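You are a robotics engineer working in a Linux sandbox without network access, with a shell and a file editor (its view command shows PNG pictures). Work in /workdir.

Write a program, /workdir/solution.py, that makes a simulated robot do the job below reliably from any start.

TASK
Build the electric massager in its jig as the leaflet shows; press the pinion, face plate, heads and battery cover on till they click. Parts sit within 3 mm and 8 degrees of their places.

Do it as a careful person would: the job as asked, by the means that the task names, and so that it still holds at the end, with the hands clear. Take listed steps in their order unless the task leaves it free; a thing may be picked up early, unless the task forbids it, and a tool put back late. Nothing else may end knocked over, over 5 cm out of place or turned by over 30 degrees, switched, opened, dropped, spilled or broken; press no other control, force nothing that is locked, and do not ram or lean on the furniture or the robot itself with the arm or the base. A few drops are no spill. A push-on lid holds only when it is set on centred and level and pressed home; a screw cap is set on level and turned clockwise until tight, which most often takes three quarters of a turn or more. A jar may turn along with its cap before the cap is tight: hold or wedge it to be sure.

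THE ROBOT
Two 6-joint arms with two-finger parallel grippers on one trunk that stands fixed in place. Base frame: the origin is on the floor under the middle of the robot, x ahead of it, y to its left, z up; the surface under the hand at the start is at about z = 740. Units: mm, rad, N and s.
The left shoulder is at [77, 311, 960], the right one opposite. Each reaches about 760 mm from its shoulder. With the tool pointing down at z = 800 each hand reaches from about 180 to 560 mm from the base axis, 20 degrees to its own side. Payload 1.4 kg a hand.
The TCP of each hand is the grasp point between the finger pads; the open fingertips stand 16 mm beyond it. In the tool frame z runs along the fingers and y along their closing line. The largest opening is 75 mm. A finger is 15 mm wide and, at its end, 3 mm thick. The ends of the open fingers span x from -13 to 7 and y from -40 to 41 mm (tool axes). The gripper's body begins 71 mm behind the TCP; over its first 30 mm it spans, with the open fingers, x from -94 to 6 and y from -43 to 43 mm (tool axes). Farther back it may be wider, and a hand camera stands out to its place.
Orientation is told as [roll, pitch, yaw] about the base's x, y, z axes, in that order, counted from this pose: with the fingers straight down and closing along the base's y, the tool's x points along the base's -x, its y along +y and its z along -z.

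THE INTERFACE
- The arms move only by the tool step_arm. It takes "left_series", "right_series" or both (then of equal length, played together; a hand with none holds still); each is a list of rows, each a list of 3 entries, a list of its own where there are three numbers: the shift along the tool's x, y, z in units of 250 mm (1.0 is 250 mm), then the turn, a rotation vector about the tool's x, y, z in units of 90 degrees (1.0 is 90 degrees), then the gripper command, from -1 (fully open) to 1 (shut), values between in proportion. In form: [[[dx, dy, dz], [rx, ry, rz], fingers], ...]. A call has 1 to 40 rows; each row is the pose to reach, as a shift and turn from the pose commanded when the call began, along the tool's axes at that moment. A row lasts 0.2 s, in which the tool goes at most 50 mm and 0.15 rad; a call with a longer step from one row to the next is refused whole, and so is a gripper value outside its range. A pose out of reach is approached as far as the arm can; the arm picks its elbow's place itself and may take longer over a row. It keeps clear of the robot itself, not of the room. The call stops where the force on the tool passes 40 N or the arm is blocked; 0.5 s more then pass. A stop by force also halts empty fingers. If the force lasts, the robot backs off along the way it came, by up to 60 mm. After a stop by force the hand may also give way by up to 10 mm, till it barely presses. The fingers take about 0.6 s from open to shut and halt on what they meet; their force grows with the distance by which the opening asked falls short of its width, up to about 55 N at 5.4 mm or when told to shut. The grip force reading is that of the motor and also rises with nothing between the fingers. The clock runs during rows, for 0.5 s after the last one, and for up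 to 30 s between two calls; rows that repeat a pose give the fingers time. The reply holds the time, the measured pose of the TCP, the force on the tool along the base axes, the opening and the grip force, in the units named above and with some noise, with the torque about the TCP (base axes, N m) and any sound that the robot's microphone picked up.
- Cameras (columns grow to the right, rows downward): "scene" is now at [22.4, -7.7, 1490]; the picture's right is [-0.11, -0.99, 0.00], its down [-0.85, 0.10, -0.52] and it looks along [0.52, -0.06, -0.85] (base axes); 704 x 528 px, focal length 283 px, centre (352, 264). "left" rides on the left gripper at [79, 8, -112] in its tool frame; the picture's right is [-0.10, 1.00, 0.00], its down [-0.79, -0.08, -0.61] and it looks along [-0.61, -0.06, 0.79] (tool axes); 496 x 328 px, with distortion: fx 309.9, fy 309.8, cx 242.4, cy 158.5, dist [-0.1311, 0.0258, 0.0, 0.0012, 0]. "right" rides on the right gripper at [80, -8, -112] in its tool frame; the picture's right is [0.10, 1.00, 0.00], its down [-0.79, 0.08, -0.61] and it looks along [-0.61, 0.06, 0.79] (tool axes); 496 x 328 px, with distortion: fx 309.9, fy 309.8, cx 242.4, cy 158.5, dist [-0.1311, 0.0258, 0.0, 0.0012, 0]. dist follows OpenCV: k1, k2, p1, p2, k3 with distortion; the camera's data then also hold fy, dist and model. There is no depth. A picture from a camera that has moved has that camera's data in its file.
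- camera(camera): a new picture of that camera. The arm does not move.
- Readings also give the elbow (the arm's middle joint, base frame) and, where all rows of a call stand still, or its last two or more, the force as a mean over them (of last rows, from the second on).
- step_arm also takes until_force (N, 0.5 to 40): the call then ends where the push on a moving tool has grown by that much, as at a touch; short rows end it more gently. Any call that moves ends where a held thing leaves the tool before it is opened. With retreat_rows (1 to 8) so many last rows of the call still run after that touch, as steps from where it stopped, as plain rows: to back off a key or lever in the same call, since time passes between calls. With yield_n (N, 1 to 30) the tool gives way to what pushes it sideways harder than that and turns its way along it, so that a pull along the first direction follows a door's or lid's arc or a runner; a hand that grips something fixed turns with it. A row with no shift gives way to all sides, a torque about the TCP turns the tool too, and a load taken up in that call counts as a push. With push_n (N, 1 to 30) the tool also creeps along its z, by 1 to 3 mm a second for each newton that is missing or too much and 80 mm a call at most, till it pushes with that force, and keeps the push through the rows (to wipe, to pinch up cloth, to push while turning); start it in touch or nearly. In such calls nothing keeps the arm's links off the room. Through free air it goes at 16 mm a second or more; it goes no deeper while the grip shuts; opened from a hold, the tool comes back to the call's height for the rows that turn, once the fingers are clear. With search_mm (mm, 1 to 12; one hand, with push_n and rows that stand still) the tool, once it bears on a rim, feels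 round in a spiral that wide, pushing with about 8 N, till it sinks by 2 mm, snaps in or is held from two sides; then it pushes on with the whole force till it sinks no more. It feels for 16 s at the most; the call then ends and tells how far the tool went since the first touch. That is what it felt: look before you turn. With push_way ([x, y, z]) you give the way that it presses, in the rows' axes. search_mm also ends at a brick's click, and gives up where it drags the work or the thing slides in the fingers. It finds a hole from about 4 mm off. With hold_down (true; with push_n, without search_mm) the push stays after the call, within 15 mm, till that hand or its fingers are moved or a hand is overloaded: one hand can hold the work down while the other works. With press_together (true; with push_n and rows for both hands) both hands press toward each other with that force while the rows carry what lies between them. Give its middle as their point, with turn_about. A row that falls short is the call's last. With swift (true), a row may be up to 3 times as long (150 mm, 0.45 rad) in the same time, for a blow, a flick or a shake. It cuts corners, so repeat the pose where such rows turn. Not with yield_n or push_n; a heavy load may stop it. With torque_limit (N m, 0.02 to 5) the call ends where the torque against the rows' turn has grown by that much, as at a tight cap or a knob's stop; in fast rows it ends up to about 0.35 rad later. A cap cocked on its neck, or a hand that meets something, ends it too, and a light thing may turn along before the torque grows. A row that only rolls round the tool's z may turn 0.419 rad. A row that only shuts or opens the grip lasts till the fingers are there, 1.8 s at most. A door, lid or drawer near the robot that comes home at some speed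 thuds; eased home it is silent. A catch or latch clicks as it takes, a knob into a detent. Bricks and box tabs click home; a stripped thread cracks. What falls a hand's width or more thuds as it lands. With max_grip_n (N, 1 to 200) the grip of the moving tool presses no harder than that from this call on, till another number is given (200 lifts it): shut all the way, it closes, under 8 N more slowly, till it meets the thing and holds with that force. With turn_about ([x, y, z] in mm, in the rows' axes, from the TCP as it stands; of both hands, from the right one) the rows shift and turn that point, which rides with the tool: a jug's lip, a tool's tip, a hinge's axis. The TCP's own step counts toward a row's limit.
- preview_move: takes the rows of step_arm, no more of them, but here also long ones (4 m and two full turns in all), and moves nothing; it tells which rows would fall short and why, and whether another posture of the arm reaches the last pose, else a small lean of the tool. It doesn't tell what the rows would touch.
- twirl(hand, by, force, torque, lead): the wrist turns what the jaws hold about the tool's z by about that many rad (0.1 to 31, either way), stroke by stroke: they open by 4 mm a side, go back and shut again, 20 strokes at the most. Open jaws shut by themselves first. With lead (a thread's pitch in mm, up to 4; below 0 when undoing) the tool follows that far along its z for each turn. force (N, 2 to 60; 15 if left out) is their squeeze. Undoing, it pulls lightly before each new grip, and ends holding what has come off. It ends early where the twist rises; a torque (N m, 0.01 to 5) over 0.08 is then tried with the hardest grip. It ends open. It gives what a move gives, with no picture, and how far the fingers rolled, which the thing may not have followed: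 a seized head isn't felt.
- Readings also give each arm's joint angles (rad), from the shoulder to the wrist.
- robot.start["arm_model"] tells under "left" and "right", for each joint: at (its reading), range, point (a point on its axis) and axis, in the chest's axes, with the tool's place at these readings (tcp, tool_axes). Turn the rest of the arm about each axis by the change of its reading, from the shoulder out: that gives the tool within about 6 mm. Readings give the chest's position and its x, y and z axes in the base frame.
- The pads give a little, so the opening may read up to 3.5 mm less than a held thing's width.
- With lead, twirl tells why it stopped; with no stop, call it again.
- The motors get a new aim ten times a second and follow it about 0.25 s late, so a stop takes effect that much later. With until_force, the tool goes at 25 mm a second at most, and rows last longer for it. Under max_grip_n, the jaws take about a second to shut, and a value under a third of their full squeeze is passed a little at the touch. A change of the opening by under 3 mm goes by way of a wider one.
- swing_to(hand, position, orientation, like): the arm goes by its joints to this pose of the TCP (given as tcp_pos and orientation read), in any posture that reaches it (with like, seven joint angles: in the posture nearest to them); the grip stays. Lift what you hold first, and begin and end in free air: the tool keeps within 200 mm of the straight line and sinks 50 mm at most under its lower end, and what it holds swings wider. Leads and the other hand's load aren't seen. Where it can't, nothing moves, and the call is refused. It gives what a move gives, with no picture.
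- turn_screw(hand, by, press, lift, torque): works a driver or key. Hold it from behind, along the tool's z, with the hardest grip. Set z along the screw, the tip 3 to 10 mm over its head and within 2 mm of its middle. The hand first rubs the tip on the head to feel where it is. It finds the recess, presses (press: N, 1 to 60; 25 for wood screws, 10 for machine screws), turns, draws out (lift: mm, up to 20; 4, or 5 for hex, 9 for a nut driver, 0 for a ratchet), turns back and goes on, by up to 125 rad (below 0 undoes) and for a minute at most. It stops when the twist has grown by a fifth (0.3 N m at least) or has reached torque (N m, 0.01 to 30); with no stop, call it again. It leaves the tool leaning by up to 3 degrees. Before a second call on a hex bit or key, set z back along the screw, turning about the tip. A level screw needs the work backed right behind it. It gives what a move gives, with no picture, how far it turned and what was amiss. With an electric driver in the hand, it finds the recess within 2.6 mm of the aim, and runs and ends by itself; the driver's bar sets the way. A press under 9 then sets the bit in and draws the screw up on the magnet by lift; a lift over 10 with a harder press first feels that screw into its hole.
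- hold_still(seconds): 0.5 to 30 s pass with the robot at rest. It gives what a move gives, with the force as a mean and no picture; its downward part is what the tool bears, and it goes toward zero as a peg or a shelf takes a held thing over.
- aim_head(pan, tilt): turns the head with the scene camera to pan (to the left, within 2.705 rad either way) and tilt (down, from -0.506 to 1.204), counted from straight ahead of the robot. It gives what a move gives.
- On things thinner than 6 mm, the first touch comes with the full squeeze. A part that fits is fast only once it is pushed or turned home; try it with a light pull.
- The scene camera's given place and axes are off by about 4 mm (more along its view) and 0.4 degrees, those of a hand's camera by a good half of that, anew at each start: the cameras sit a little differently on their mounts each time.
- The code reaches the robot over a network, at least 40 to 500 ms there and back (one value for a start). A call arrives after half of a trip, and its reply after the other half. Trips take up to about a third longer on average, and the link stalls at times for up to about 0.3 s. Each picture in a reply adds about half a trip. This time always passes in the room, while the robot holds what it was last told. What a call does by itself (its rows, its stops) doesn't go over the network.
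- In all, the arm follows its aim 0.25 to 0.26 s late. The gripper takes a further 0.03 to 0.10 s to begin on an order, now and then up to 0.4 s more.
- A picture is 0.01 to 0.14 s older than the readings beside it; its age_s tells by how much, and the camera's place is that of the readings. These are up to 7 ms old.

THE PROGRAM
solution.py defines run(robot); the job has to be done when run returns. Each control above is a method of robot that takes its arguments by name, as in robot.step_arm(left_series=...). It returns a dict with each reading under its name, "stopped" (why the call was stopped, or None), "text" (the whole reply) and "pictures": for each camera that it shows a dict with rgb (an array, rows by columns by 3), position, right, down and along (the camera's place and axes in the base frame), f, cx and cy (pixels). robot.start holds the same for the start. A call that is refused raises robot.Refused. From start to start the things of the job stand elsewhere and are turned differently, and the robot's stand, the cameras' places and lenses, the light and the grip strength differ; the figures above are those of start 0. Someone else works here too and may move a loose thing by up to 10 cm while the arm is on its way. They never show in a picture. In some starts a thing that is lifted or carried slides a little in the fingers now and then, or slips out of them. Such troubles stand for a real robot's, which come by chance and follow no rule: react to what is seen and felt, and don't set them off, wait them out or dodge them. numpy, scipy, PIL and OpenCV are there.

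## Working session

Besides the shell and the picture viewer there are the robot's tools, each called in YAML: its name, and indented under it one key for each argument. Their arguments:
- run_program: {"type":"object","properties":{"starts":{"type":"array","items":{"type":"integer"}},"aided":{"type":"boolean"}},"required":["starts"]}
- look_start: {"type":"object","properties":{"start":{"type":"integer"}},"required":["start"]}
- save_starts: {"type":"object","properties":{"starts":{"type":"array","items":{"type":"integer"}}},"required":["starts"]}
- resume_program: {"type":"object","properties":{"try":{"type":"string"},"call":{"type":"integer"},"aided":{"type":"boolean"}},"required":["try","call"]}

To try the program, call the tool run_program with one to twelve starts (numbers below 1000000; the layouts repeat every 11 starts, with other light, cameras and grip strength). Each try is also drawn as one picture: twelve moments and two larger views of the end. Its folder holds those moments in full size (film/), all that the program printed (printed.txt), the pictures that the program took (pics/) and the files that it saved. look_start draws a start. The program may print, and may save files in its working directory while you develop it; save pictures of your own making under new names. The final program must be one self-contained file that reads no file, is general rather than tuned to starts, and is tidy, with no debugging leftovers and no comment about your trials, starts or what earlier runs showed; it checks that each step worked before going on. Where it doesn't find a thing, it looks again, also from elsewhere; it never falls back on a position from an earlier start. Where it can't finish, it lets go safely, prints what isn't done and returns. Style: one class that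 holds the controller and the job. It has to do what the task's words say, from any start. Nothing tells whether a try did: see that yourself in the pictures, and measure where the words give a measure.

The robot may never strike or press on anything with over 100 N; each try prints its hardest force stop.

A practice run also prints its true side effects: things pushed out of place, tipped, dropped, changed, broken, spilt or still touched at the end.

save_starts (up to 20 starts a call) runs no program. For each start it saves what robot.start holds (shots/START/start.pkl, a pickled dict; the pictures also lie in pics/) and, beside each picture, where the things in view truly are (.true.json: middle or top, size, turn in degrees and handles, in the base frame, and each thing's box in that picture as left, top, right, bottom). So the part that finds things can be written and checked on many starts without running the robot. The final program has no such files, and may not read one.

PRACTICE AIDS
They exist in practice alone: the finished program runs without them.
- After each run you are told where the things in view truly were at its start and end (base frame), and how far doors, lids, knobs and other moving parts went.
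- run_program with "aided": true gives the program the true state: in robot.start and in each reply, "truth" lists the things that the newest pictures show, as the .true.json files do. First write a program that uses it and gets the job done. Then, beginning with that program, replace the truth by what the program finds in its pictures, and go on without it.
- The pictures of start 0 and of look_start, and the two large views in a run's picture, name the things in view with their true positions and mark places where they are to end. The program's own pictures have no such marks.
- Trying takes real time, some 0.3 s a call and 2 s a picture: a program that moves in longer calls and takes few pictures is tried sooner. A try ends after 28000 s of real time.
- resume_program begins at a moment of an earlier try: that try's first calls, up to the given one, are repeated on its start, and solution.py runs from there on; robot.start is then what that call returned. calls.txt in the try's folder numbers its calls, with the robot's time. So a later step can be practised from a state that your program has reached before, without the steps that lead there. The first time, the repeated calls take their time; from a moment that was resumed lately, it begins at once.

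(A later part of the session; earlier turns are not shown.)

```bash
cd /workdir && ls runs | tail -15 && cat runs/024_start68/printed.txt && cat runs/024_start75/printed.txt && wc -l src/*.py
```

```text
023_start62
023_start63
023_start64
023_start65
024_start66
024_start67
024_start68
024_start69
024_start70
024_start71
024_start72
024_start73
024_start74
024_start75
024_start76
Not fitted: gear, face plate, head, head, head, head, switch, battery, battery cover.
Not fitted: battery cover.
   386 src/a_geometry.py
   400 src/b_shapes.py
   143 src/c_arm.py
   177 src/d_finding.py
  1066 src/e_job.py
  2172 total
```

```bash
cd /workdir && cat src/e_job.py | sed -n 1,620p
```

```text
# ---------------------------------------------------------------- the job

TRAVEL_HEIGHT = 120.0
HOVER_HEIGHT = 48.0
FULL_GAP = 75.0
PAD_GIVE = 1.2
PICK_PLAY = 12.0
RELEASE_PLAYS = (8.0, 6.0, 4.5, 3.3, 2.3)
FRICTION = np.array([5, 12, 9, 10, 9, 7]) / 1000
BACKSTEP = np.array([7, 4, 7, 8, 14, 14]) / 1000
RUN_UP = 16.0
GOOD_MERIT = 2.0
FINE = (1.5, 1.2, 0.9, 0.7, 0.7)
# Where a part that doesn't go in is tried next: along the camera's view and across it.
PROBES = [(0, 0)] * 3 + [(-2, 0), (2, 0), (0, 1.1), (0, -1.1), (0, 0), (-3.5, 0), (3.5, 0),
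                         (-2, 1.1), (2, -1.1), (-2, -1.1), (2, 1.1)]


class Setback(Exception):
    """A step has gone wrong, and has to begin again."""


class MassagerBuilder:
    """Finds the jig and the parts, and builds the massager with both arms."""

    def __init__(self, robot):
        self.robot = robot
        self.reply = robot.start
        self.arms = [self.wake(side) for side in ("left", "right")]
        self.jig = self.jig_from_scene = self.last_seen = None
        self.leaflet = []
        self.things = []
        self.on_table = []
        self.sightings = []
        self.measured = {}
        self.tried = []
        self.guesses = []
        self.dropped = set()
        self.latched = 0

    def wake(self, side):
        arm = make_arm(self.reply, side)
        tool = tool_reading(self.reply, side)
        arm.errors = np.zeros(21)
        arm.angles = angles_for(arm, tool)
        arm.aim = arm.angles.copy()
        arm.lead = {1: FRICTION.copy(), -1: -FRICTION}
        arm.gap = arm.asked_gap = FULL_GAP
        arm.first_view = make_view(self.reply["pictures"][side])
        arm.given_mount = arm.mount = inverse(tool) @ arm.first_view.frame
        arm.held, arm.parked, arm.aim_known = None, False, False
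        return arm

    def other(self, arm):
        return self.arms[arm is self.arms[0]]

    def nearest_arm(self, frame):
        return min(self.arms, key=lambda arm: np.linalg.norm(arm.base - frame[:3, 3]))

    def loose(self, part):
        return [thing for thing in self.things if thing.part is part and not thing.seated]

    def seated(self, *parts):
        return [thing for thing in self.things if thing.seated and any(thing.part is part for part in parts)]

    def trace(self, *words, **more):
        pass

    # ------------------------------------------------------------ moving

    def tool(self, arm):
        return true_tool(arm, arm.angles)

    def note_sounds(self, reply):
        """Counts the snap fits that were heard to take or to let go."""
        heard = str(reply.get("heard"))
        self.latched += heard.count("snap") - heard.count("pop")
        self.trace("HEARD", heard, when="heard" in reply)

    def note_reply(self, reply):
        self.reply = reply
        self.note_sounds(reply)
        for arm in self.arms:
            arm.angles = angles_for(arm, tool_reading(reply, arm.side))
            arm.gap = reply[arm.side + "_finger_gap"]

    def send(self, arm, aims):
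        """Gives the motors these aims, a row each. Tells whether they got through all of them."""
        aims = np.clip(aims, arm.limits[:, 0] + 0.01, arm.limits[:, 1] - 0.01)
        back = inverse(arm_chain(arm, arm.aim)[-1])
        steps = [back @ arm_chain(arm, aim)[-1] for aim in aims]
        fingers = float(np.clip(1 - 2 * arm.asked_gap / FULL_GAP, -1, 1))
        rows = [[(step[:3, 3] / 250).tolist(), (rotvec(step) / (np.pi / 2)).tolist(), fingers] for step in steps]
        try:
            self.note_reply(self.robot.step_arm(**{arm.side + "_series": rows}))
        except self.robot.Refused as refusal:
            raise Setback(f"a move was refused: {refusal}") from refusal
        complete = not self.reply["stopped"] and "out of reach" not in self.reply["text"]
        arm.aim, arm.parked = aims[-1] if complete else arm.angles.copy(), False
        arm.aim_known &= complete
        self.trace("INCOMPLETE", self.reply["stopped"], arm.gap, text=True, when=not complete)
        if arm.held and arm.gap < arm.held.width - 5:
            raise Setback(f"the {arm.held.part.name} slipped out")
        return complete

    def play(self, arm, course, force=0.0):
        """Takes the arm through the angles, a row each, aiming past them by what friction holds
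        back, and by what it takes for the fingertips to bear down with the force."""
        lead, last = arm.aim - arm.angles, arm.angles.copy()
        run, aims = np.zeros(6), []
        for number, angles in enumerate(course):
            step = np.where(np.abs(angles - last) > 0.0007, angles - last, 0)
            run, last = np.where(step * run < 0, step, run + step), last + step
            wanted = np.where(run > 0, arm.lead[1], np.where(run < 0, arm.lead[-1], lead))
            lead = lead + np.clip(wanted - lead, -0.02, 0.02)
            aims.append(angles + lead + (force and min(force, 2 * number) * strain(arm, angles, FINGER_TIP)))
        return self.send(arm, aims), run

    def play_free(self, arm, course, gain=0.3):
        """Plays a course through free air, and learns from its end how much friction holds back."""
        complete, run = self.play(arm, course)
        lag = arm.aim - arm.angles
        if arm.aim_known and np.abs(lag).max() < 0.04:
            for way in (1, -1):
                arm.lead[way] += gain * (way * run > 0.005) * (lag - arm.lead[way])
        if self.reply["stopped"]:
            raise Setback(f"the {arm.side} arm was stopped on its way")
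        return complete

    def follow(self, arm, tools, pace=30.0):
        """Eases the tool through the frames, at up to pace mm a row."""
        route = np.vstack([arm.angles, angles_to_read(arm, np.array(tools))]).clip(*arm.limits.T)
        fine = np.vstack([route[:1]] + [np.linspace(a, b, 6)[1:] for a, b in zip(route, route[1:])])
        frames = [arm_chain(arm, angles)[-1] for angles in fine]
        steps = np.array([difference(b, a) for a, b in zip(frames, frames[1:])])
        way = np.r_[0, np.cumsum(np.maximum(np.linalg.norm(steps[:, :3], axis=1), 330 * np.linalg.norm(steps[:, 3:], axis=1)))]
        speeds = np.ones(int(way[-1] / pace) + 3)
        speeds[[0, -2, -1]] = 0.5, 0.7, 0.35
        marks = np.r_[0, np.cumsum(speeds) / speeds.sum() * way[-1]]
        course = smoothed(np.array([np.interp(marks, way, column) for column in fine.T]).T)
        for first in range(0, len(course), 40):
            rows = course[first:first + 40]
            if not self.play_free(arm, rows) and np.abs(rows[-1] - arm.angles).max() > 0.1:
                raise Setback(f"the {arm.side} arm fell short")

    def underside(self, arm, tool):
        """The height of the lowest point of the fingers and of what they hold, with the tool at this frame."""
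        fingers = carry(tool, finger_points(0))[:, 2].min()
        return fingers if arm.held is None else min(fingers, lowest(arm.held.part, tool @ arm.held.in_tool))

    def climb(self, arm, tool):
        """Frames from this one up to the height for travel, drawn in or out no more than the arm needs."""
        rise = max(0.0, TABLE + TRAVEL_HEIGHT - self.underside(arm, tool))
        inward = unit((arm.base - tool[:3, 3]) * [1, 1, 0])
        aside = np.array([pose(inward * way) @ tool for way in sorted(range(-80, 81, 4), key=abs)])
        levels = [raised(aside, height) for height in np.linspace(0, rise, int(rise / 15) + 2)[1:]]
        return [level[np.argmax(ease_of(arm, level).clip(max=-0.05))] for level in levels]

    def off_leaflet(self, tool):
        return min([60.0] + [clearance(carry(inverse(frame), tool[:3, 3]), solids) for frame, solids in self.leaflet])

    def renew_aim(self, arm):
        """Rows count from the pose last commanded, which a stop leaves unknown. A swing in free air names it afresh."""
        self.follow(arm, self.climb(arm, self.tool(arm)))
        tool = arm_chain(arm, arm.aim)[-1]
        orientation = Rotation.from_matrix(tool[:3, :3] @ TOOL_AT_REST).as_euler("xyz")
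        self.trace("SYNC before", arm.side, ((arm.aim - arm.angles) * 1000).tolist())
        with contextlib.suppress(self.robot.Refused):
            self.note_reply(self.robot.swing_to(hand=arm.side, position=tool[:3, 3].tolist(), orientation=orientation.tolist(),
                                                like=list(self.reply[arm.side + "_joint angles"])))
            arm.aim_known = True
        self.trace("SYNC after", arm.aim_known, ((arm.aim - arm.angles) * 1000).tolist(), text=True)

    def travel(self, arm, goal):
        """Goes up, over and down to the goal."""
        if not arm.aim_known:
            self.renew_aim(arm)
        up, down = self.climb(arm, self.tool(arm)), self.climb(arm, goal)
        margin = min(self.off_leaflet(up[-1]), self.off_leaflet(down[-1]))
        across = []
        for angles in np.linspace(*angles_to_read(arm, np.array([up[-1], down[-1]])), 8)[1:-1]:
            tool = true_tool(arm, angles)
            across.append(self.climb(arm, pose(-X * max(0.0, margin - self.off_leaflet(tool))) @ tool)[-1])
        self.follow(arm, up + across + down[::-1] + [goal])

    def descent(self, arm, goal, beyond=0.0):
        """A course that backs off and comes down through the goal. Every joint then slides the
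        same way each time, so that friction leaves the tool at the same place."""
        heights = np.r_[RUN_UP, RUN_UP - 2, np.arange(RUN_UP - 5, -beyond + 1, -2.5), -beyond + 0.6, -beyond]
        course = angles_to_read(arm, np.array([raised(goal, height) for height in heights]))
        sense = np.where(course[-1] < course[0], -1, 1)
        course = sense * np.minimum.accumulate(sense * course[::-1])[::-1]
        course -= sense * BACKSTEP * np.clip(2 * heights[:, None] / RUN_UP - 1, 0, 1)
        here = self.tool(arm)
        rise = max(0.0, goal[2, 3] + RUN_UP - here[2, 3])
        lifted = angles_to_read(arm, raised(here, 0.8 * rise))
        count = int(np.abs(course[0] - lifted).max() / 0.03) + 2
        back_off = np.vstack([np.linspace(arm.angles, lifted, 2 + int(rise / 8)), np.linspace(lifted, course[0], count)[1:]])
        return np.vstack([smoothed(back_off, 3), course[1:]])

    def descend(self, arm, goal):
        if not arm.aim_known:
            self.travel(arm, raised(goal, RUN_UP))
        if not self.play_free(arm, self.descent(arm, goal), 0.6):
            raise Setback(f"the {arm.side} arm fell short")

    def shift_aim(self, arm, aim):
        count = int(np.abs(aim - arm.aim).max() / 0.015) + 1
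        self.send(arm, [*np.linspace(arm.aim, aim, count + 1)[1:], aim])

    def sink(self, arm, depth):
        """Lowers the aim. Where the hand can't follow, the soft arm slides it outward under a light push."""
        self.shift_aim(arm, angles_for(arm, raised(arm_chain(arm, arm.aim)[-1], -depth)))

    def slack_aim(self, arm):
        return arm.angles + (arm.lead[1] + arm.lead[-1]) / 2

    def press(self, arm, force):
        """Bears straight down with about this force, without pushing sideways."""
        tool = self.tool(arm)
        here, lower = angles_to_read(arm, np.array([tool, raised(tool, -1)]))
        friction = np.clip((lower - here) / 0.0008, -1, 1) * (arm.lead[1] - arm.lead[-1]) / 2
        point = FINGER_TIP if arm.held is None else arm.held.in_tool[:3, 3]
        self.shift_aim(arm, self.slack_aim(arm) + friction + force * strain(arm, arm.angles, point))

    def relax(self, arm):
        aim = self.slack_aim(arm)
        self.send(arm, np.linspace(arm.aim, aim, int(np.abs(aim - arm.aim).max() / 0.04) + 2)[1:])

    def set_gap(self, arm, gap):
        arm.asked_gap = gap
        self.send(arm, [arm.aim] * 2)

    def lift(self, arm):
        self.follow(arm, self.climb(arm, self.tool(arm))[:3], 12.0)

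    def let_go(self, arm, gap):
        """Opens the fingers without springing aside, and lifts them clear."""
        self.relax(arm)
        arm.held = None
        self.set_gap(arm, gap)
        self.lift(arm)

    def park(self, arm):
        if not arm.parked:
            outward = np.sign(arm.base[1])
            self.travel(arm, pose(arm.base + [215, 150 * outward, -50], leaning(0.3 * outward, 0.2)))
            arm.parked = True

    def go(self, arm, goal, gap):
        """Gets the other arm out of the way, and travels to the goal while the fingers take the gap."""
        self.park(self.other(arm))
        arm.asked_gap = gap
        self.travel(arm, goal)

    # ------------------------------------------------------------ seeing

    def bodies(self, but=None, bulk=False):
        """The frames and solids of all that stands on the table."""
        standing = [(thing.frame, thing.part.bulk if bulk else thing.part.shape.solids)
                    for thing in self.things if thing is not but and all(thing is not arm.held for arm in self.arms)]
        return standing + ([] if but is JIG else [(self.jig, JIG.solids)]) + self.leaflet

    def look(self, arm):
        """A picture of the arm's camera once the arm is at rest, placed by what is known of its errors."""
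        for _ in range(4):
            reply = self.robot.camera(camera=arm.side)
            self.note_sounds(reply)
            view, before = make_view(reply["pictures"][arm.side]), self.tool(arm)
            arm.angles = view.angles = angles_for(arm, view.frame @ inverse(arm.given_mount))
            self.trace("SWINGING", difference(self.tool(arm), before), when=np.linalg.norm((self.tool(arm) - before)[:3, 3]) >= 1.5)
            if np.linalg.norm((self.tool(arm) - before)[:3, 3]) < 1.5:
                break
        view.arm, view.gap = arm, arm.gap
        self.place_view(view, self.tool(arm))
        return view

    def place_view(self, view, tool):
        arm, other = view.arm, self.other(view.arm)
        view.tool, view.frame = tool, tool @ arm.mount
        view.blockers = [(tool, hand_solids(round(view.gap) + 2 * (arm.held is not None)), 1.2),
                         (self.tool(other), hand_solids(round(other.gap)), 2.5)]

    def imagined_view(self, arm, tool, gap, blockers):
        """What the arm's camera could see from this frame of the tool."""
        blockers = [(tool, hand_solids(gap), 4.0)] + blockers
        return Record(**{**vars(arm.first_view), "frame": tool @ arm.mount, "blockers": blockers})

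    def with_things(self, view, but=None):
        """The view with all that may hide the thing sought."""
        bodies = [(frame, solids, 0.3) for frame, solids in self.bodies(but)]
        bodies += [(self.tool(arm) @ arm.held.in_tool, arm.held.part.shape.solids, 2.0)
                   for arm in self.arms if arm.held is not None and arm.held is not but]
        return Record(**{**vars(view), "blockers": view.blockers + bodies})

    def jig_in(self, view):
        """The view with all that may hide the jig, and the shapes that the jig and its housing now have."""
        plates, seen = self.seated(PLATE), self.with_things(view, JIG)
        seen.blockers = [blocker for blocker in seen.blockers if all(blocker[0] is not plate.frame for plate in plates)]
< truncated lines 302-381 >
... list of things if the view shows it at a spot where none is known."""
        if not self.is_vacant(spot):
            return
        yaws = np.arange(0, part.symmetry, 0.2) if part.symmetry else (0.0,)
        found = self.recognise(view, part, pose(spot), 8 if part.symmetry == np.pi else 4, yaws)
        if found.match < 0.45 or not found.marked or shown_share(self.with_things(view), part.shape, found.frame) < 0.55:
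            return
        frame = onto_table(view, part, found.frame)
        rivals = [thing for thing in self.loose(part) if thing is not view.arm.held]
        apart = [np.linalg.norm((thing.frame - frame)[:2, 3]) for thing in rivals]
        self.trace("new", part.name, frame[:2, 3], found.match, apart)
        if rivals and (min(apart) < 18 or len(self.loose(part) + self.seated(part)) >= len(part.seats)):
            unseen = [shown_share(self.with_things(view, thing), part.shape, thing.frame) < 0.8 or gap < 18
                      or np.linalg.norm(thing.frame[:3, 3] - view.frame[:3, 3]) > 400 for thing, gap in zip(rivals, apart)]
            rivals[np.argmin(np.where(unseen, apart, np.inf))].frame = frame
        elif len(self.loose(part) + self.seated(part)) < len(part.seats):
            self.add_thing(part, frame)
            self.on_table.append(frame[:2, 3])

    def add_thing(self, part, frame):
        self.things.append(Record(part=part, frame=frame, seated=False, relays=0, doubts=0, turned=False))

    def look_for_dropped(self, view, part):
        """Adds the part to the list of things if the view shows it, lying in any way, where none is known.
        It has to be the plainer the farther it is from where it was lost, and the more often it was guessed there."""
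        seen, eye = self.with_things(view), view.frame[:3, 3]
        spots = odd_spots(seen, part, table_grid(np.maximum(eye[:2] - 330, [200, -900]), eye[:2] + 330, CELL))
        spots = [spot for spot in spots if np.linalg.norm(spot - eye) < 380 and self.is_vacant(spot)]
        best, margin = None, 0.0
        for spot in spots[:6]:
            found = dropped_at(seen, part, spot)
            least = (0.44 + 0.0004 * np.linalg.norm((spot - self.last_seen)[:2])
                     + 0.08 * sum(np.linalg.norm((guess - found.frame)[:2, 3]) < 25 for guess in self.guesses))
            self.trace("odd", spot[:2], found.match, least, np.degrees(tilt_of(found.frame)), when=found.match > 0.2)
            if found.match - least > margin and shown_share(seen, part.shape, found.frame) > 0.6:
                best, margin = found, found.match - least
        if best:
            self.trace("FALLEN", part.name, best.frame[:3, 3], best.frame[:3, 2], views=[seen], found=best, form=part.shape)
            self.guesses.append(best.frame)
            self.dropped.add(part.name)
            self.add_thing(part, onto_table(view, part, best.frame))

    def is_vacant(self, spot):
        return self.room(np.array([[*spot[:2], TABLE + 5], [*spot[:2], TABLE + 30]]), table=False) >= 5

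    def search(self, satisfied, near, spread, lost=None):
        """Looks over the table, round that place first, till it is satisfied. Tells whether it is.
        A part of the lost kind may have fallen over."""
        if satisfied():
            return True
        grid = table_grid((220, -800), (800, 801), 25.0).reshape(-1, 3) + 10 * Z
        chance = np.exp(-np.linalg.norm((grid - near)[:, :2], axis=1) / spread)
        chance *= np.min([np.linalg.norm((grid - arm.base)[:, :2], axis=1) for arm in self.arms], 0) < 740
        options = [option for arm in self.arms for option in self.lookouts(arm, grid)]
        for _ in range(24):
            best = max(options, key=lambda option: chance @ option.shown * (1.0 if option.arm.parked else 1.4))
            options = [option for option in options if option is not best]
            chance *= 1 - best.shown
            try:
                self.go(best.arm, best.tool, FULL_GAP)
            except Setback:
                continue
            view = self.look(best.arm)
            self.take_stock(view, view.frame[:3, 3], 450)
            if lost and not satisfied():
                self.look_for_dropped(view, lost)
            if satisfied():
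                return True
        return False

    def lookouts(self, arm, grid):
        """Tool frames from which to look over the table, with how well each shows the grid's points."""
        tools = np.array([pose([*(arm.base + turn(Z * heading) @ X * out)[:2], TABLE + height], leaning(heading + swing, lean))
                          for heading in np.arange(-1.2, 1.3, 0.2) for out in (230, 310, 390, 470)
                          for height, lean in ((150, 0.0), (190, 0.25)) for swing in (-0.6, 0, 0.6)])
        tools = tools[(ease_of(arm, tools) > 0.4) & (tools[:, 0, 3] < self.jig[0, 3] + 20)
                      & (np.sign(arm.base[1]) * tools[:, 1, 3] > -120)]
        others = [(self.jig, [cylinder(47, 0, 70)], 0.0)] + [(*body, 0.0) for body in self.leaflet]
        for tool in tools:
            view = self.imagined_view(arm, tool, FULL_GAP, others)
            distance = np.linalg.norm(grid - view.frame[:3, 3], axis=1)
            shown = distance < 470
            shown[shown] = in_picture(view, project(view, grid[shown]), 22) & unblocked(view, grid[shown])
            yield Record(arm=arm, tool=tool, shown=shown * np.clip((520 - distance) / 170, 0, 0.85))

    # ------------------------------------------------------------ calibrating

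    def find_jig(self):
        """Finds the jig and the leaflet with the head's camera. Tells whether the jig was found."""
        for pan in (None, 0.0, 0.6, -0.6):
            if pan is not None:
                self.note_reply(self.robot.aim_head(pan=pan, tilt=1.0))
            view = make_view(self.robot.camera(camera="scene")["pictures"]["scene"])
            self.jig = self.jig_from_scene = jig_in_scene(view)
            if self.jig is not None:
                self.leaflet = leaflet_in_scene(view, self.jig)
                self.last_seen = self.jig[:3, 3]
                self.on_table.append(self.jig[:2, 3])
                return True
        return False

    def viewpoints(self, arm):
        """Tool frames from which the camera has the jig just below the fingertips."""
        target = carry(self.jig, [0, -20, 40])
        heading = np.arctan2(*(target - arm.base)[1::-1])
        tools = []
        for distance, lean, swing, roll in itertools.product((250, 300, 350, 400), np.radians([5, 15, 25, 35]),
                                                             (-0.7, -0.35, 0, 0.35, 0.7), (-0.3, 0, 0.3)):
            axes = turn(Z * (heading + swing)) @ turn(X * roll) @ leaning(0, lean)
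            tools.append(pose(target - axes @ carry(arm.mount, unit(np.array([0, -0.28, 1])) * distance), axes))
        tools = np.array(tools)
        return tools[(ease_of(arm, tools) > 0.7) & (tools[:, 2, 3] > TABLE + 135) & (tools[:, 0, 3] < target[0])]

    def calibrate(self, arm):
        """Looks at the jig from several postures to learn the arm's errors and its camera's mount.
        Tells whether it has seen enough."""
        options = self.viewpoints(arm)
        if len(options) < 3:
            return False
        angles = angles_to_read(arm, options)
        choice = np.argmin(np.abs(angles[:, 4:]).sum(1) + np.abs(options[:, 2, 3] - TABLE - 185) / 50)
        views, tried = [], []
        while len(views) < 6 and len(tried) < 12:
            tried.append(choice)
            with contextlib.suppress(Setback):
                self.go(arm, options[choice], (FULL_GAP, 25.0, 50.0)[len(views) % 3])
            view = self.look(arm)
            found = self.sight_jig(view, *((50, 8.0) if len(views) < 2 else (25, 3.0)))
            if found:
                views.append(view)
                self.sightings.append(Record(arm=arm, angles=view.angles, information=found.information,
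                                             in_camera=inverse(view.frame) @ found.frame))
                self.solve_errors()
            spread = np.linalg.norm((angles[:, None] - angles[tried]) * [2, 1.5, 1, 1, 1.5, 1], axis=-1)
            choice = np.argmax(spread.min(1))
        if len(views) < 3:
            return False
        arm.mount = inverse(fit_fingers(views, arm.mount)) @ arm.mount
        self.solve_errors()
        for view in views:
            self.place_view(view, true_tool(arm, view.angles))
            self.take_stock(view, self.jig[:3, 3], 220)
        self.trace("calibrated", len(tried), arm.errors[:9] * 57.3, arm.errors[9:12], difference(arm.mount, arm.given_mount), self.jig[:3, 3], np.degrees(yaw_of(self.jig)))
        return True

    def solve_errors(self):
        """Fits both arms' errors and the jig's place to all sightings of the jig."""
        floor = np.linalg.inv(trust_of(0.7, 0.7, 0.7, 0.15, 0.15, 0.15))
        level = np.eye(6)[:, [0, 1, 5]]
        left, right = self.arms
        for _ in range(3):
            trust = block_diag(error_trust(left), error_trust(right), level.T @ trust_of(6, 6, 6, 1, 1, 1) @ level)
            pull = trust @ np.r_[-left.errors, -right.errors, level.T @ difference(self.jig_from_scene, self.jig)]
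            for sighting in self.sightings:
                arm = sighting.arm
                seen = true_tool(arm, sighting.angles) @ arm.mount @ sighting.in_camera
                rates = np.zeros((6, 45))
                first = 21 * (arm is right)
                rates[:, first:first + 21], rates[:, 42:] = error_rates(arm, sighting.angles, seen[:3, 3]), -level
                miss = difference(self.jig, seen)
                weight = np.linalg.inv(floor + np.linalg.inv(sighting.information + 1e-6 * np.eye(6)))
                if len(self.sightings) > 4 and sighting is not self.sightings[-1]:
                    weight = weight / (1 + miss @ weight @ miss / 60)
                trust, pull = trust + rates.T @ weight @ rates, pull + rates.T @ weight @ miss
            step = np.linalg.solve(trust, pull)
            left.errors, right.errors = left.errors + step[:21], right.errors + step[21:42]
            self.jig = nudged(self.jig, level @ step[42:])

    # ------------------------------------------------------------ planning

    def room(self, points, but=None, table=True):
        """How far the points are from the table and all that stands on it, up to 30 mm."""
        least = min(30.0, points[:, 2].min() - TABLE + 3) if table else 30.0
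        for frame, solids in self.bodies(but, bulk=True):
            local = carry(inverse(frame), points)
            local = local[clearance(local, [bounds_of(solids)]) < least]
            if len(local):
                least = min(least, clearance(local, solids).min())
        return least

    def hand_room(self, arm, tool, gap, but):
        """The room round the hand at this frame and on its way down to it."""
        fingers, body = carry(tool, finger_points(gap)), carry(tool, body_points(arm.mount))
        fingers = np.vstack([fingers, fingers[::3] + 8 * Z, fingers[1::3] + 25 * Z])
        return min(self.room(fingers, but), self.room(body, but) / 2)

    def jig_shown(self, arm, tool, gap, thing, seat):
        """How many samples of the jig's edges the camera sees while the tool holds the thing just over its seat."""
        above = pose(Z * (thing.part.clear + 3))
        seen, whole, _ = self.jig_in(self.imagined_view(arm, above @ tool, gap, [(above @ seat, thing.part.shape.solids, 2.0)]))
        return visible_edges(seen, whole, self.jig)[1].sum()

    def recalled(self, measure, arm, tool, gap, thing, *more):
        """What the measure gives for the hand at this frame, worked out once for each plan."""
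        key = (measure.__name__, arm.side, gap, id(thing), *tool[:3].round(2).ravel())
        if key not in self.measured:
            self.measured[key] = measure(arm, tool, gap, thing, *more)
        return self.measured[key]

    def reach_ease(self, arm, tools):
        """How well the arm gets to these frames from above."""
        return np.minimum(ease_of(arm, tools), 3 * ease_of(arm, raised(tools, HOVER_HEIGHT)) + 0.5)

    def appeal(self, arm, tools, weight):
        """How good it is for the arm to take or leave a part at these frames of the tool."""
        lean, ease = np.pi - tilt_of(tools), self.reach_ease(arm, tools)
        result = weight * np.sqrt(ease.clip(0)) - 0.3 * np.abs(lean - 0.4) - 4 * np.maximum(lean - 0.55, 0) ** 2
        for tool in self.tried:
            result -= 0.3 * (np.linalg.norm((tools - tool)[..., :3, :] * [100, 100, 100, 0.5], axis=(-2, -1)) < 40)
        return np.where((ease > 0) & (lean < 0.98), result, -np.inf)

    def best_transfer(self, thing, source, goals, holds, seated=False):
        """The best way to take a thing with one of the holds from the source to one of the goals, or None."""
        grasps = np.vstack([hold.frames for hold in holds])
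        owners = [hold for hold in holds for _ in hold.frames]
        costs = np.concatenate([hold.costs + seated * hold.risk for hold in holds])
        tilts = tilt_of(goals)[:, None]
        costs = costs + (tilts - tilts.min()) / (np.ptp(tilts) + 0.01) - (not seated)
        hopes = np.array([self.appeal(arm, source @ grasps, 1) + self.appeal(arm, goals[:, None] @ grasps, 1 + seated) - costs
                          for arm in self.arms])
        best = None
        for index in np.argsort(-hopes, axis=None)[:np.isfinite(hopes).sum()]:
            which, end, number = np.unravel_index(index, hopes.shape)
            arm, hold, grasp, merit = self.arms[which], owners[number], grasps[number], hopes[which, end, number]
            if best and best.merit >= merit - 0.02:
                break
            at_goal = self.recalled(self.hand_room, arm, raised(goals[end] @ grasp, 1), hold.width + RELEASE_PLAYS[-1], thing)
            at_source = at_goal > 0.5 and self.recalled(self.hand_room, arm, source @ grasp, hold.width + PICK_PLAY, thing)
            merit -= 0.3 * (max(0, 4 - at_goal) + max(0, 3 - at_source))
            if at_source > 0 and seated:
                shown = self.recalled(self.jig_shown, arm, goals[end] @ grasp, hold.width, thing, goals[end])
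                merit -= max(0, 155 - shown) / 40
            if at_source > 0 and (best is None or merit > best.merit):
                best = Record(arm=arm, thing=thing, seated=seated, hold=hold, grasp=grasp,
                              source=source, goal=goals[end], merit=merit)
                self.trace(vars(best).update(lean=np.pi - tilt_of(np.array([source, goals[end]]) @ grasp), room=(at_source, at_goal), shown=seated and self.jig_shown(arm, goals[end] @ grasp, hold.width, thing, goals[end])), when=False)
        return best

    def best_move(self, thing, source, goal, seated=False):
        """The best way to take a thing from the source to the goal, or to a frame as good as that; or None."""
```

```bash
cd /workdir && sed -n 300,384p src/e_job.py
```

```text
        plates, seen = self.seated(PLATE), self.with_things(view, JIG)
        seen.blockers = [blocker for blocker in seen.blockers if all(blocker[0] is not plate.frame for plate in plates)]
        return seen, *(with_plate(form) if plates else form for form in (JIG, HOUSING))

    def sight_jig(self, view, reach=14, slack=1.0):
        """Fits the jig in a view. Gives the fit, or None if the jig isn't there."""
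        seen, whole, housing = self.jig_in(view)
        trust = trust_of(*[4 * slack] * 3, *[0.7 * slack] * 3)
        found = locate(whole, seen, [self.jig], reach, trust, slack)
        if found.match < 0.35 or found.count < 100:
            return None
        if slack == 1:
            base = fit(shape(BASE.edges, whole.solids), [seen], found.frame, found.frame, trust, FINE)
            spread = np.linalg.inv(base.information + trust) + np.linalg.inv(trust_of(0.8, 0.8, 0.2, 0.1, 0.1, 0.7))
            found = fit(housing, [seen], found.frame, base.frame, np.linalg.inv(spread), FINE)
        return found

    def look_at_housing(self, arm):
        """A picture of the arm's camera, placed by the housing that it shows."""
        view = self.look(arm)
        housing = self.sight_jig(view) or self.sight_jig(view, 35, 3.0)
        if not housing:
            raise Setback("the housing isn't seen")
        self.place_view(view, self.jig @ inverse(housing.frame) @ view.tool)
        return view

    def recognise(self, view, part, frame, reach, yaws=None, but=None):
        """Fits a part within reach mm of the frame. Gives the fit, and in it whether the colours are right."""
        seen = self.with_things(view, but)
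        pixels = min(30.0, reach * view.focal[0] / np.linalg.norm(frame[:3, 3] - view.frame[:3, 3]))
        tilting = 3 if is_tipped(frame) else 0.5
        found = locate(part.shape, seen, spun(frame, tooth_turns(part.shape) if yaws is None else yaws), pixels,
                       trust_of(8, 8, 2, tilting, tilting, 6))
        found.marked = is_tipped(frame) or shows_mark(seen, part, found.frame)
        return found

    def sight(self, thing, view, reach, least_share=0.3):
        """Brings a loose thing's frame up to date, unless it is hidden. If it is gone, it is forgotten.
        Tells whether it may still be there."""
        part, seen = thing.part, self.with_things(view, thing)
        if shown_share(seen, part.shape, thing.frame) < least_share:
            return True
        found = self.recognise(view, part, thing.frame, reach, but=thing)
        least = 0.22 if is_tipped(thing.frame) else 0.33 if found.marked or reach < 8 else 0.48
        stands = not is_tipped(thing.frame) and found.marked and found.match > 0.5
        if part.name in self.dropped and reach > 8 and not stands and lowest(part, thing.frame) < TABLE + 8:
            found, least = dropped_at(seen, part, carry(thing.frame, Z * part.height / 2)), 0.42
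        self.trace("sight", part.name, found.match, least, found.count, difference(found.frame, thing.frame), views=[seen], found=found, form=part.shape, when=least_share < 0.5 or found.match < least)
        if found.match < least:
            self.forget(thing)
            return False
        thing.frame = found.frame
        return True

    def keep_in_sight(self, thing, view, reach):
        if not self.sight(thing, view, reach):
            self.take_stock(view, thing.frame[:3, 3], 150)
            raise Setback(f"the {thing.part.name} isn't where it was")

    def forget(self, thing):
        self.things = [other for other in self.things if other is not thing]
        self.last_seen = thing.frame[:3, 3]

    def take_stock(self, view, near, reach, but=None):
        """Brings the loose things within reach mm of a place up to date with what a view shows."""
        eye = view.frame[:3, 3]
        for thing in [thing for part in PLAINEST_FIRST for thing in self.loose(part)]:
            place = thing.frame[:3, 3]
            if thing is not but and np.linalg.norm(place - eye) < 400 and np.linalg.norm((place - near)[:2]) < reach:
                if lowest(thing.part, thing.frame) < TABLE + 8:
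                    thing.frame = settled(thing.part, thing.frame)
                self.sight(thing, view, 12, 0.8)
        grid = table_grid(np.maximum(near[:2] - reach, [170, -900]), np.minimum(near[:2] + reach, 900), CELL)
        for part in PLAINEST_FIRST:
            if len(self.seated(part)) < len(part.seats):
                spots = marked_spots(view, part.mark, grid)
                spots = spots[np.linalg.norm(spots - eye, axis=1) < 480]
                for spot in spots[unblocked(self.with_things(view), spots + Z * (part.mark.height + 1))][:10]:
                    self.examine(view, part, spot)

    def examine(self, view, part, spot):
        """Adds the part to the list of things if the view shows it at a spot where none is known."""
        if not self.is_vacant(spot):
            return
        yaws = np.arange(0, part.symmetry, 0.2) if part.symmetry else (0.0,)
```

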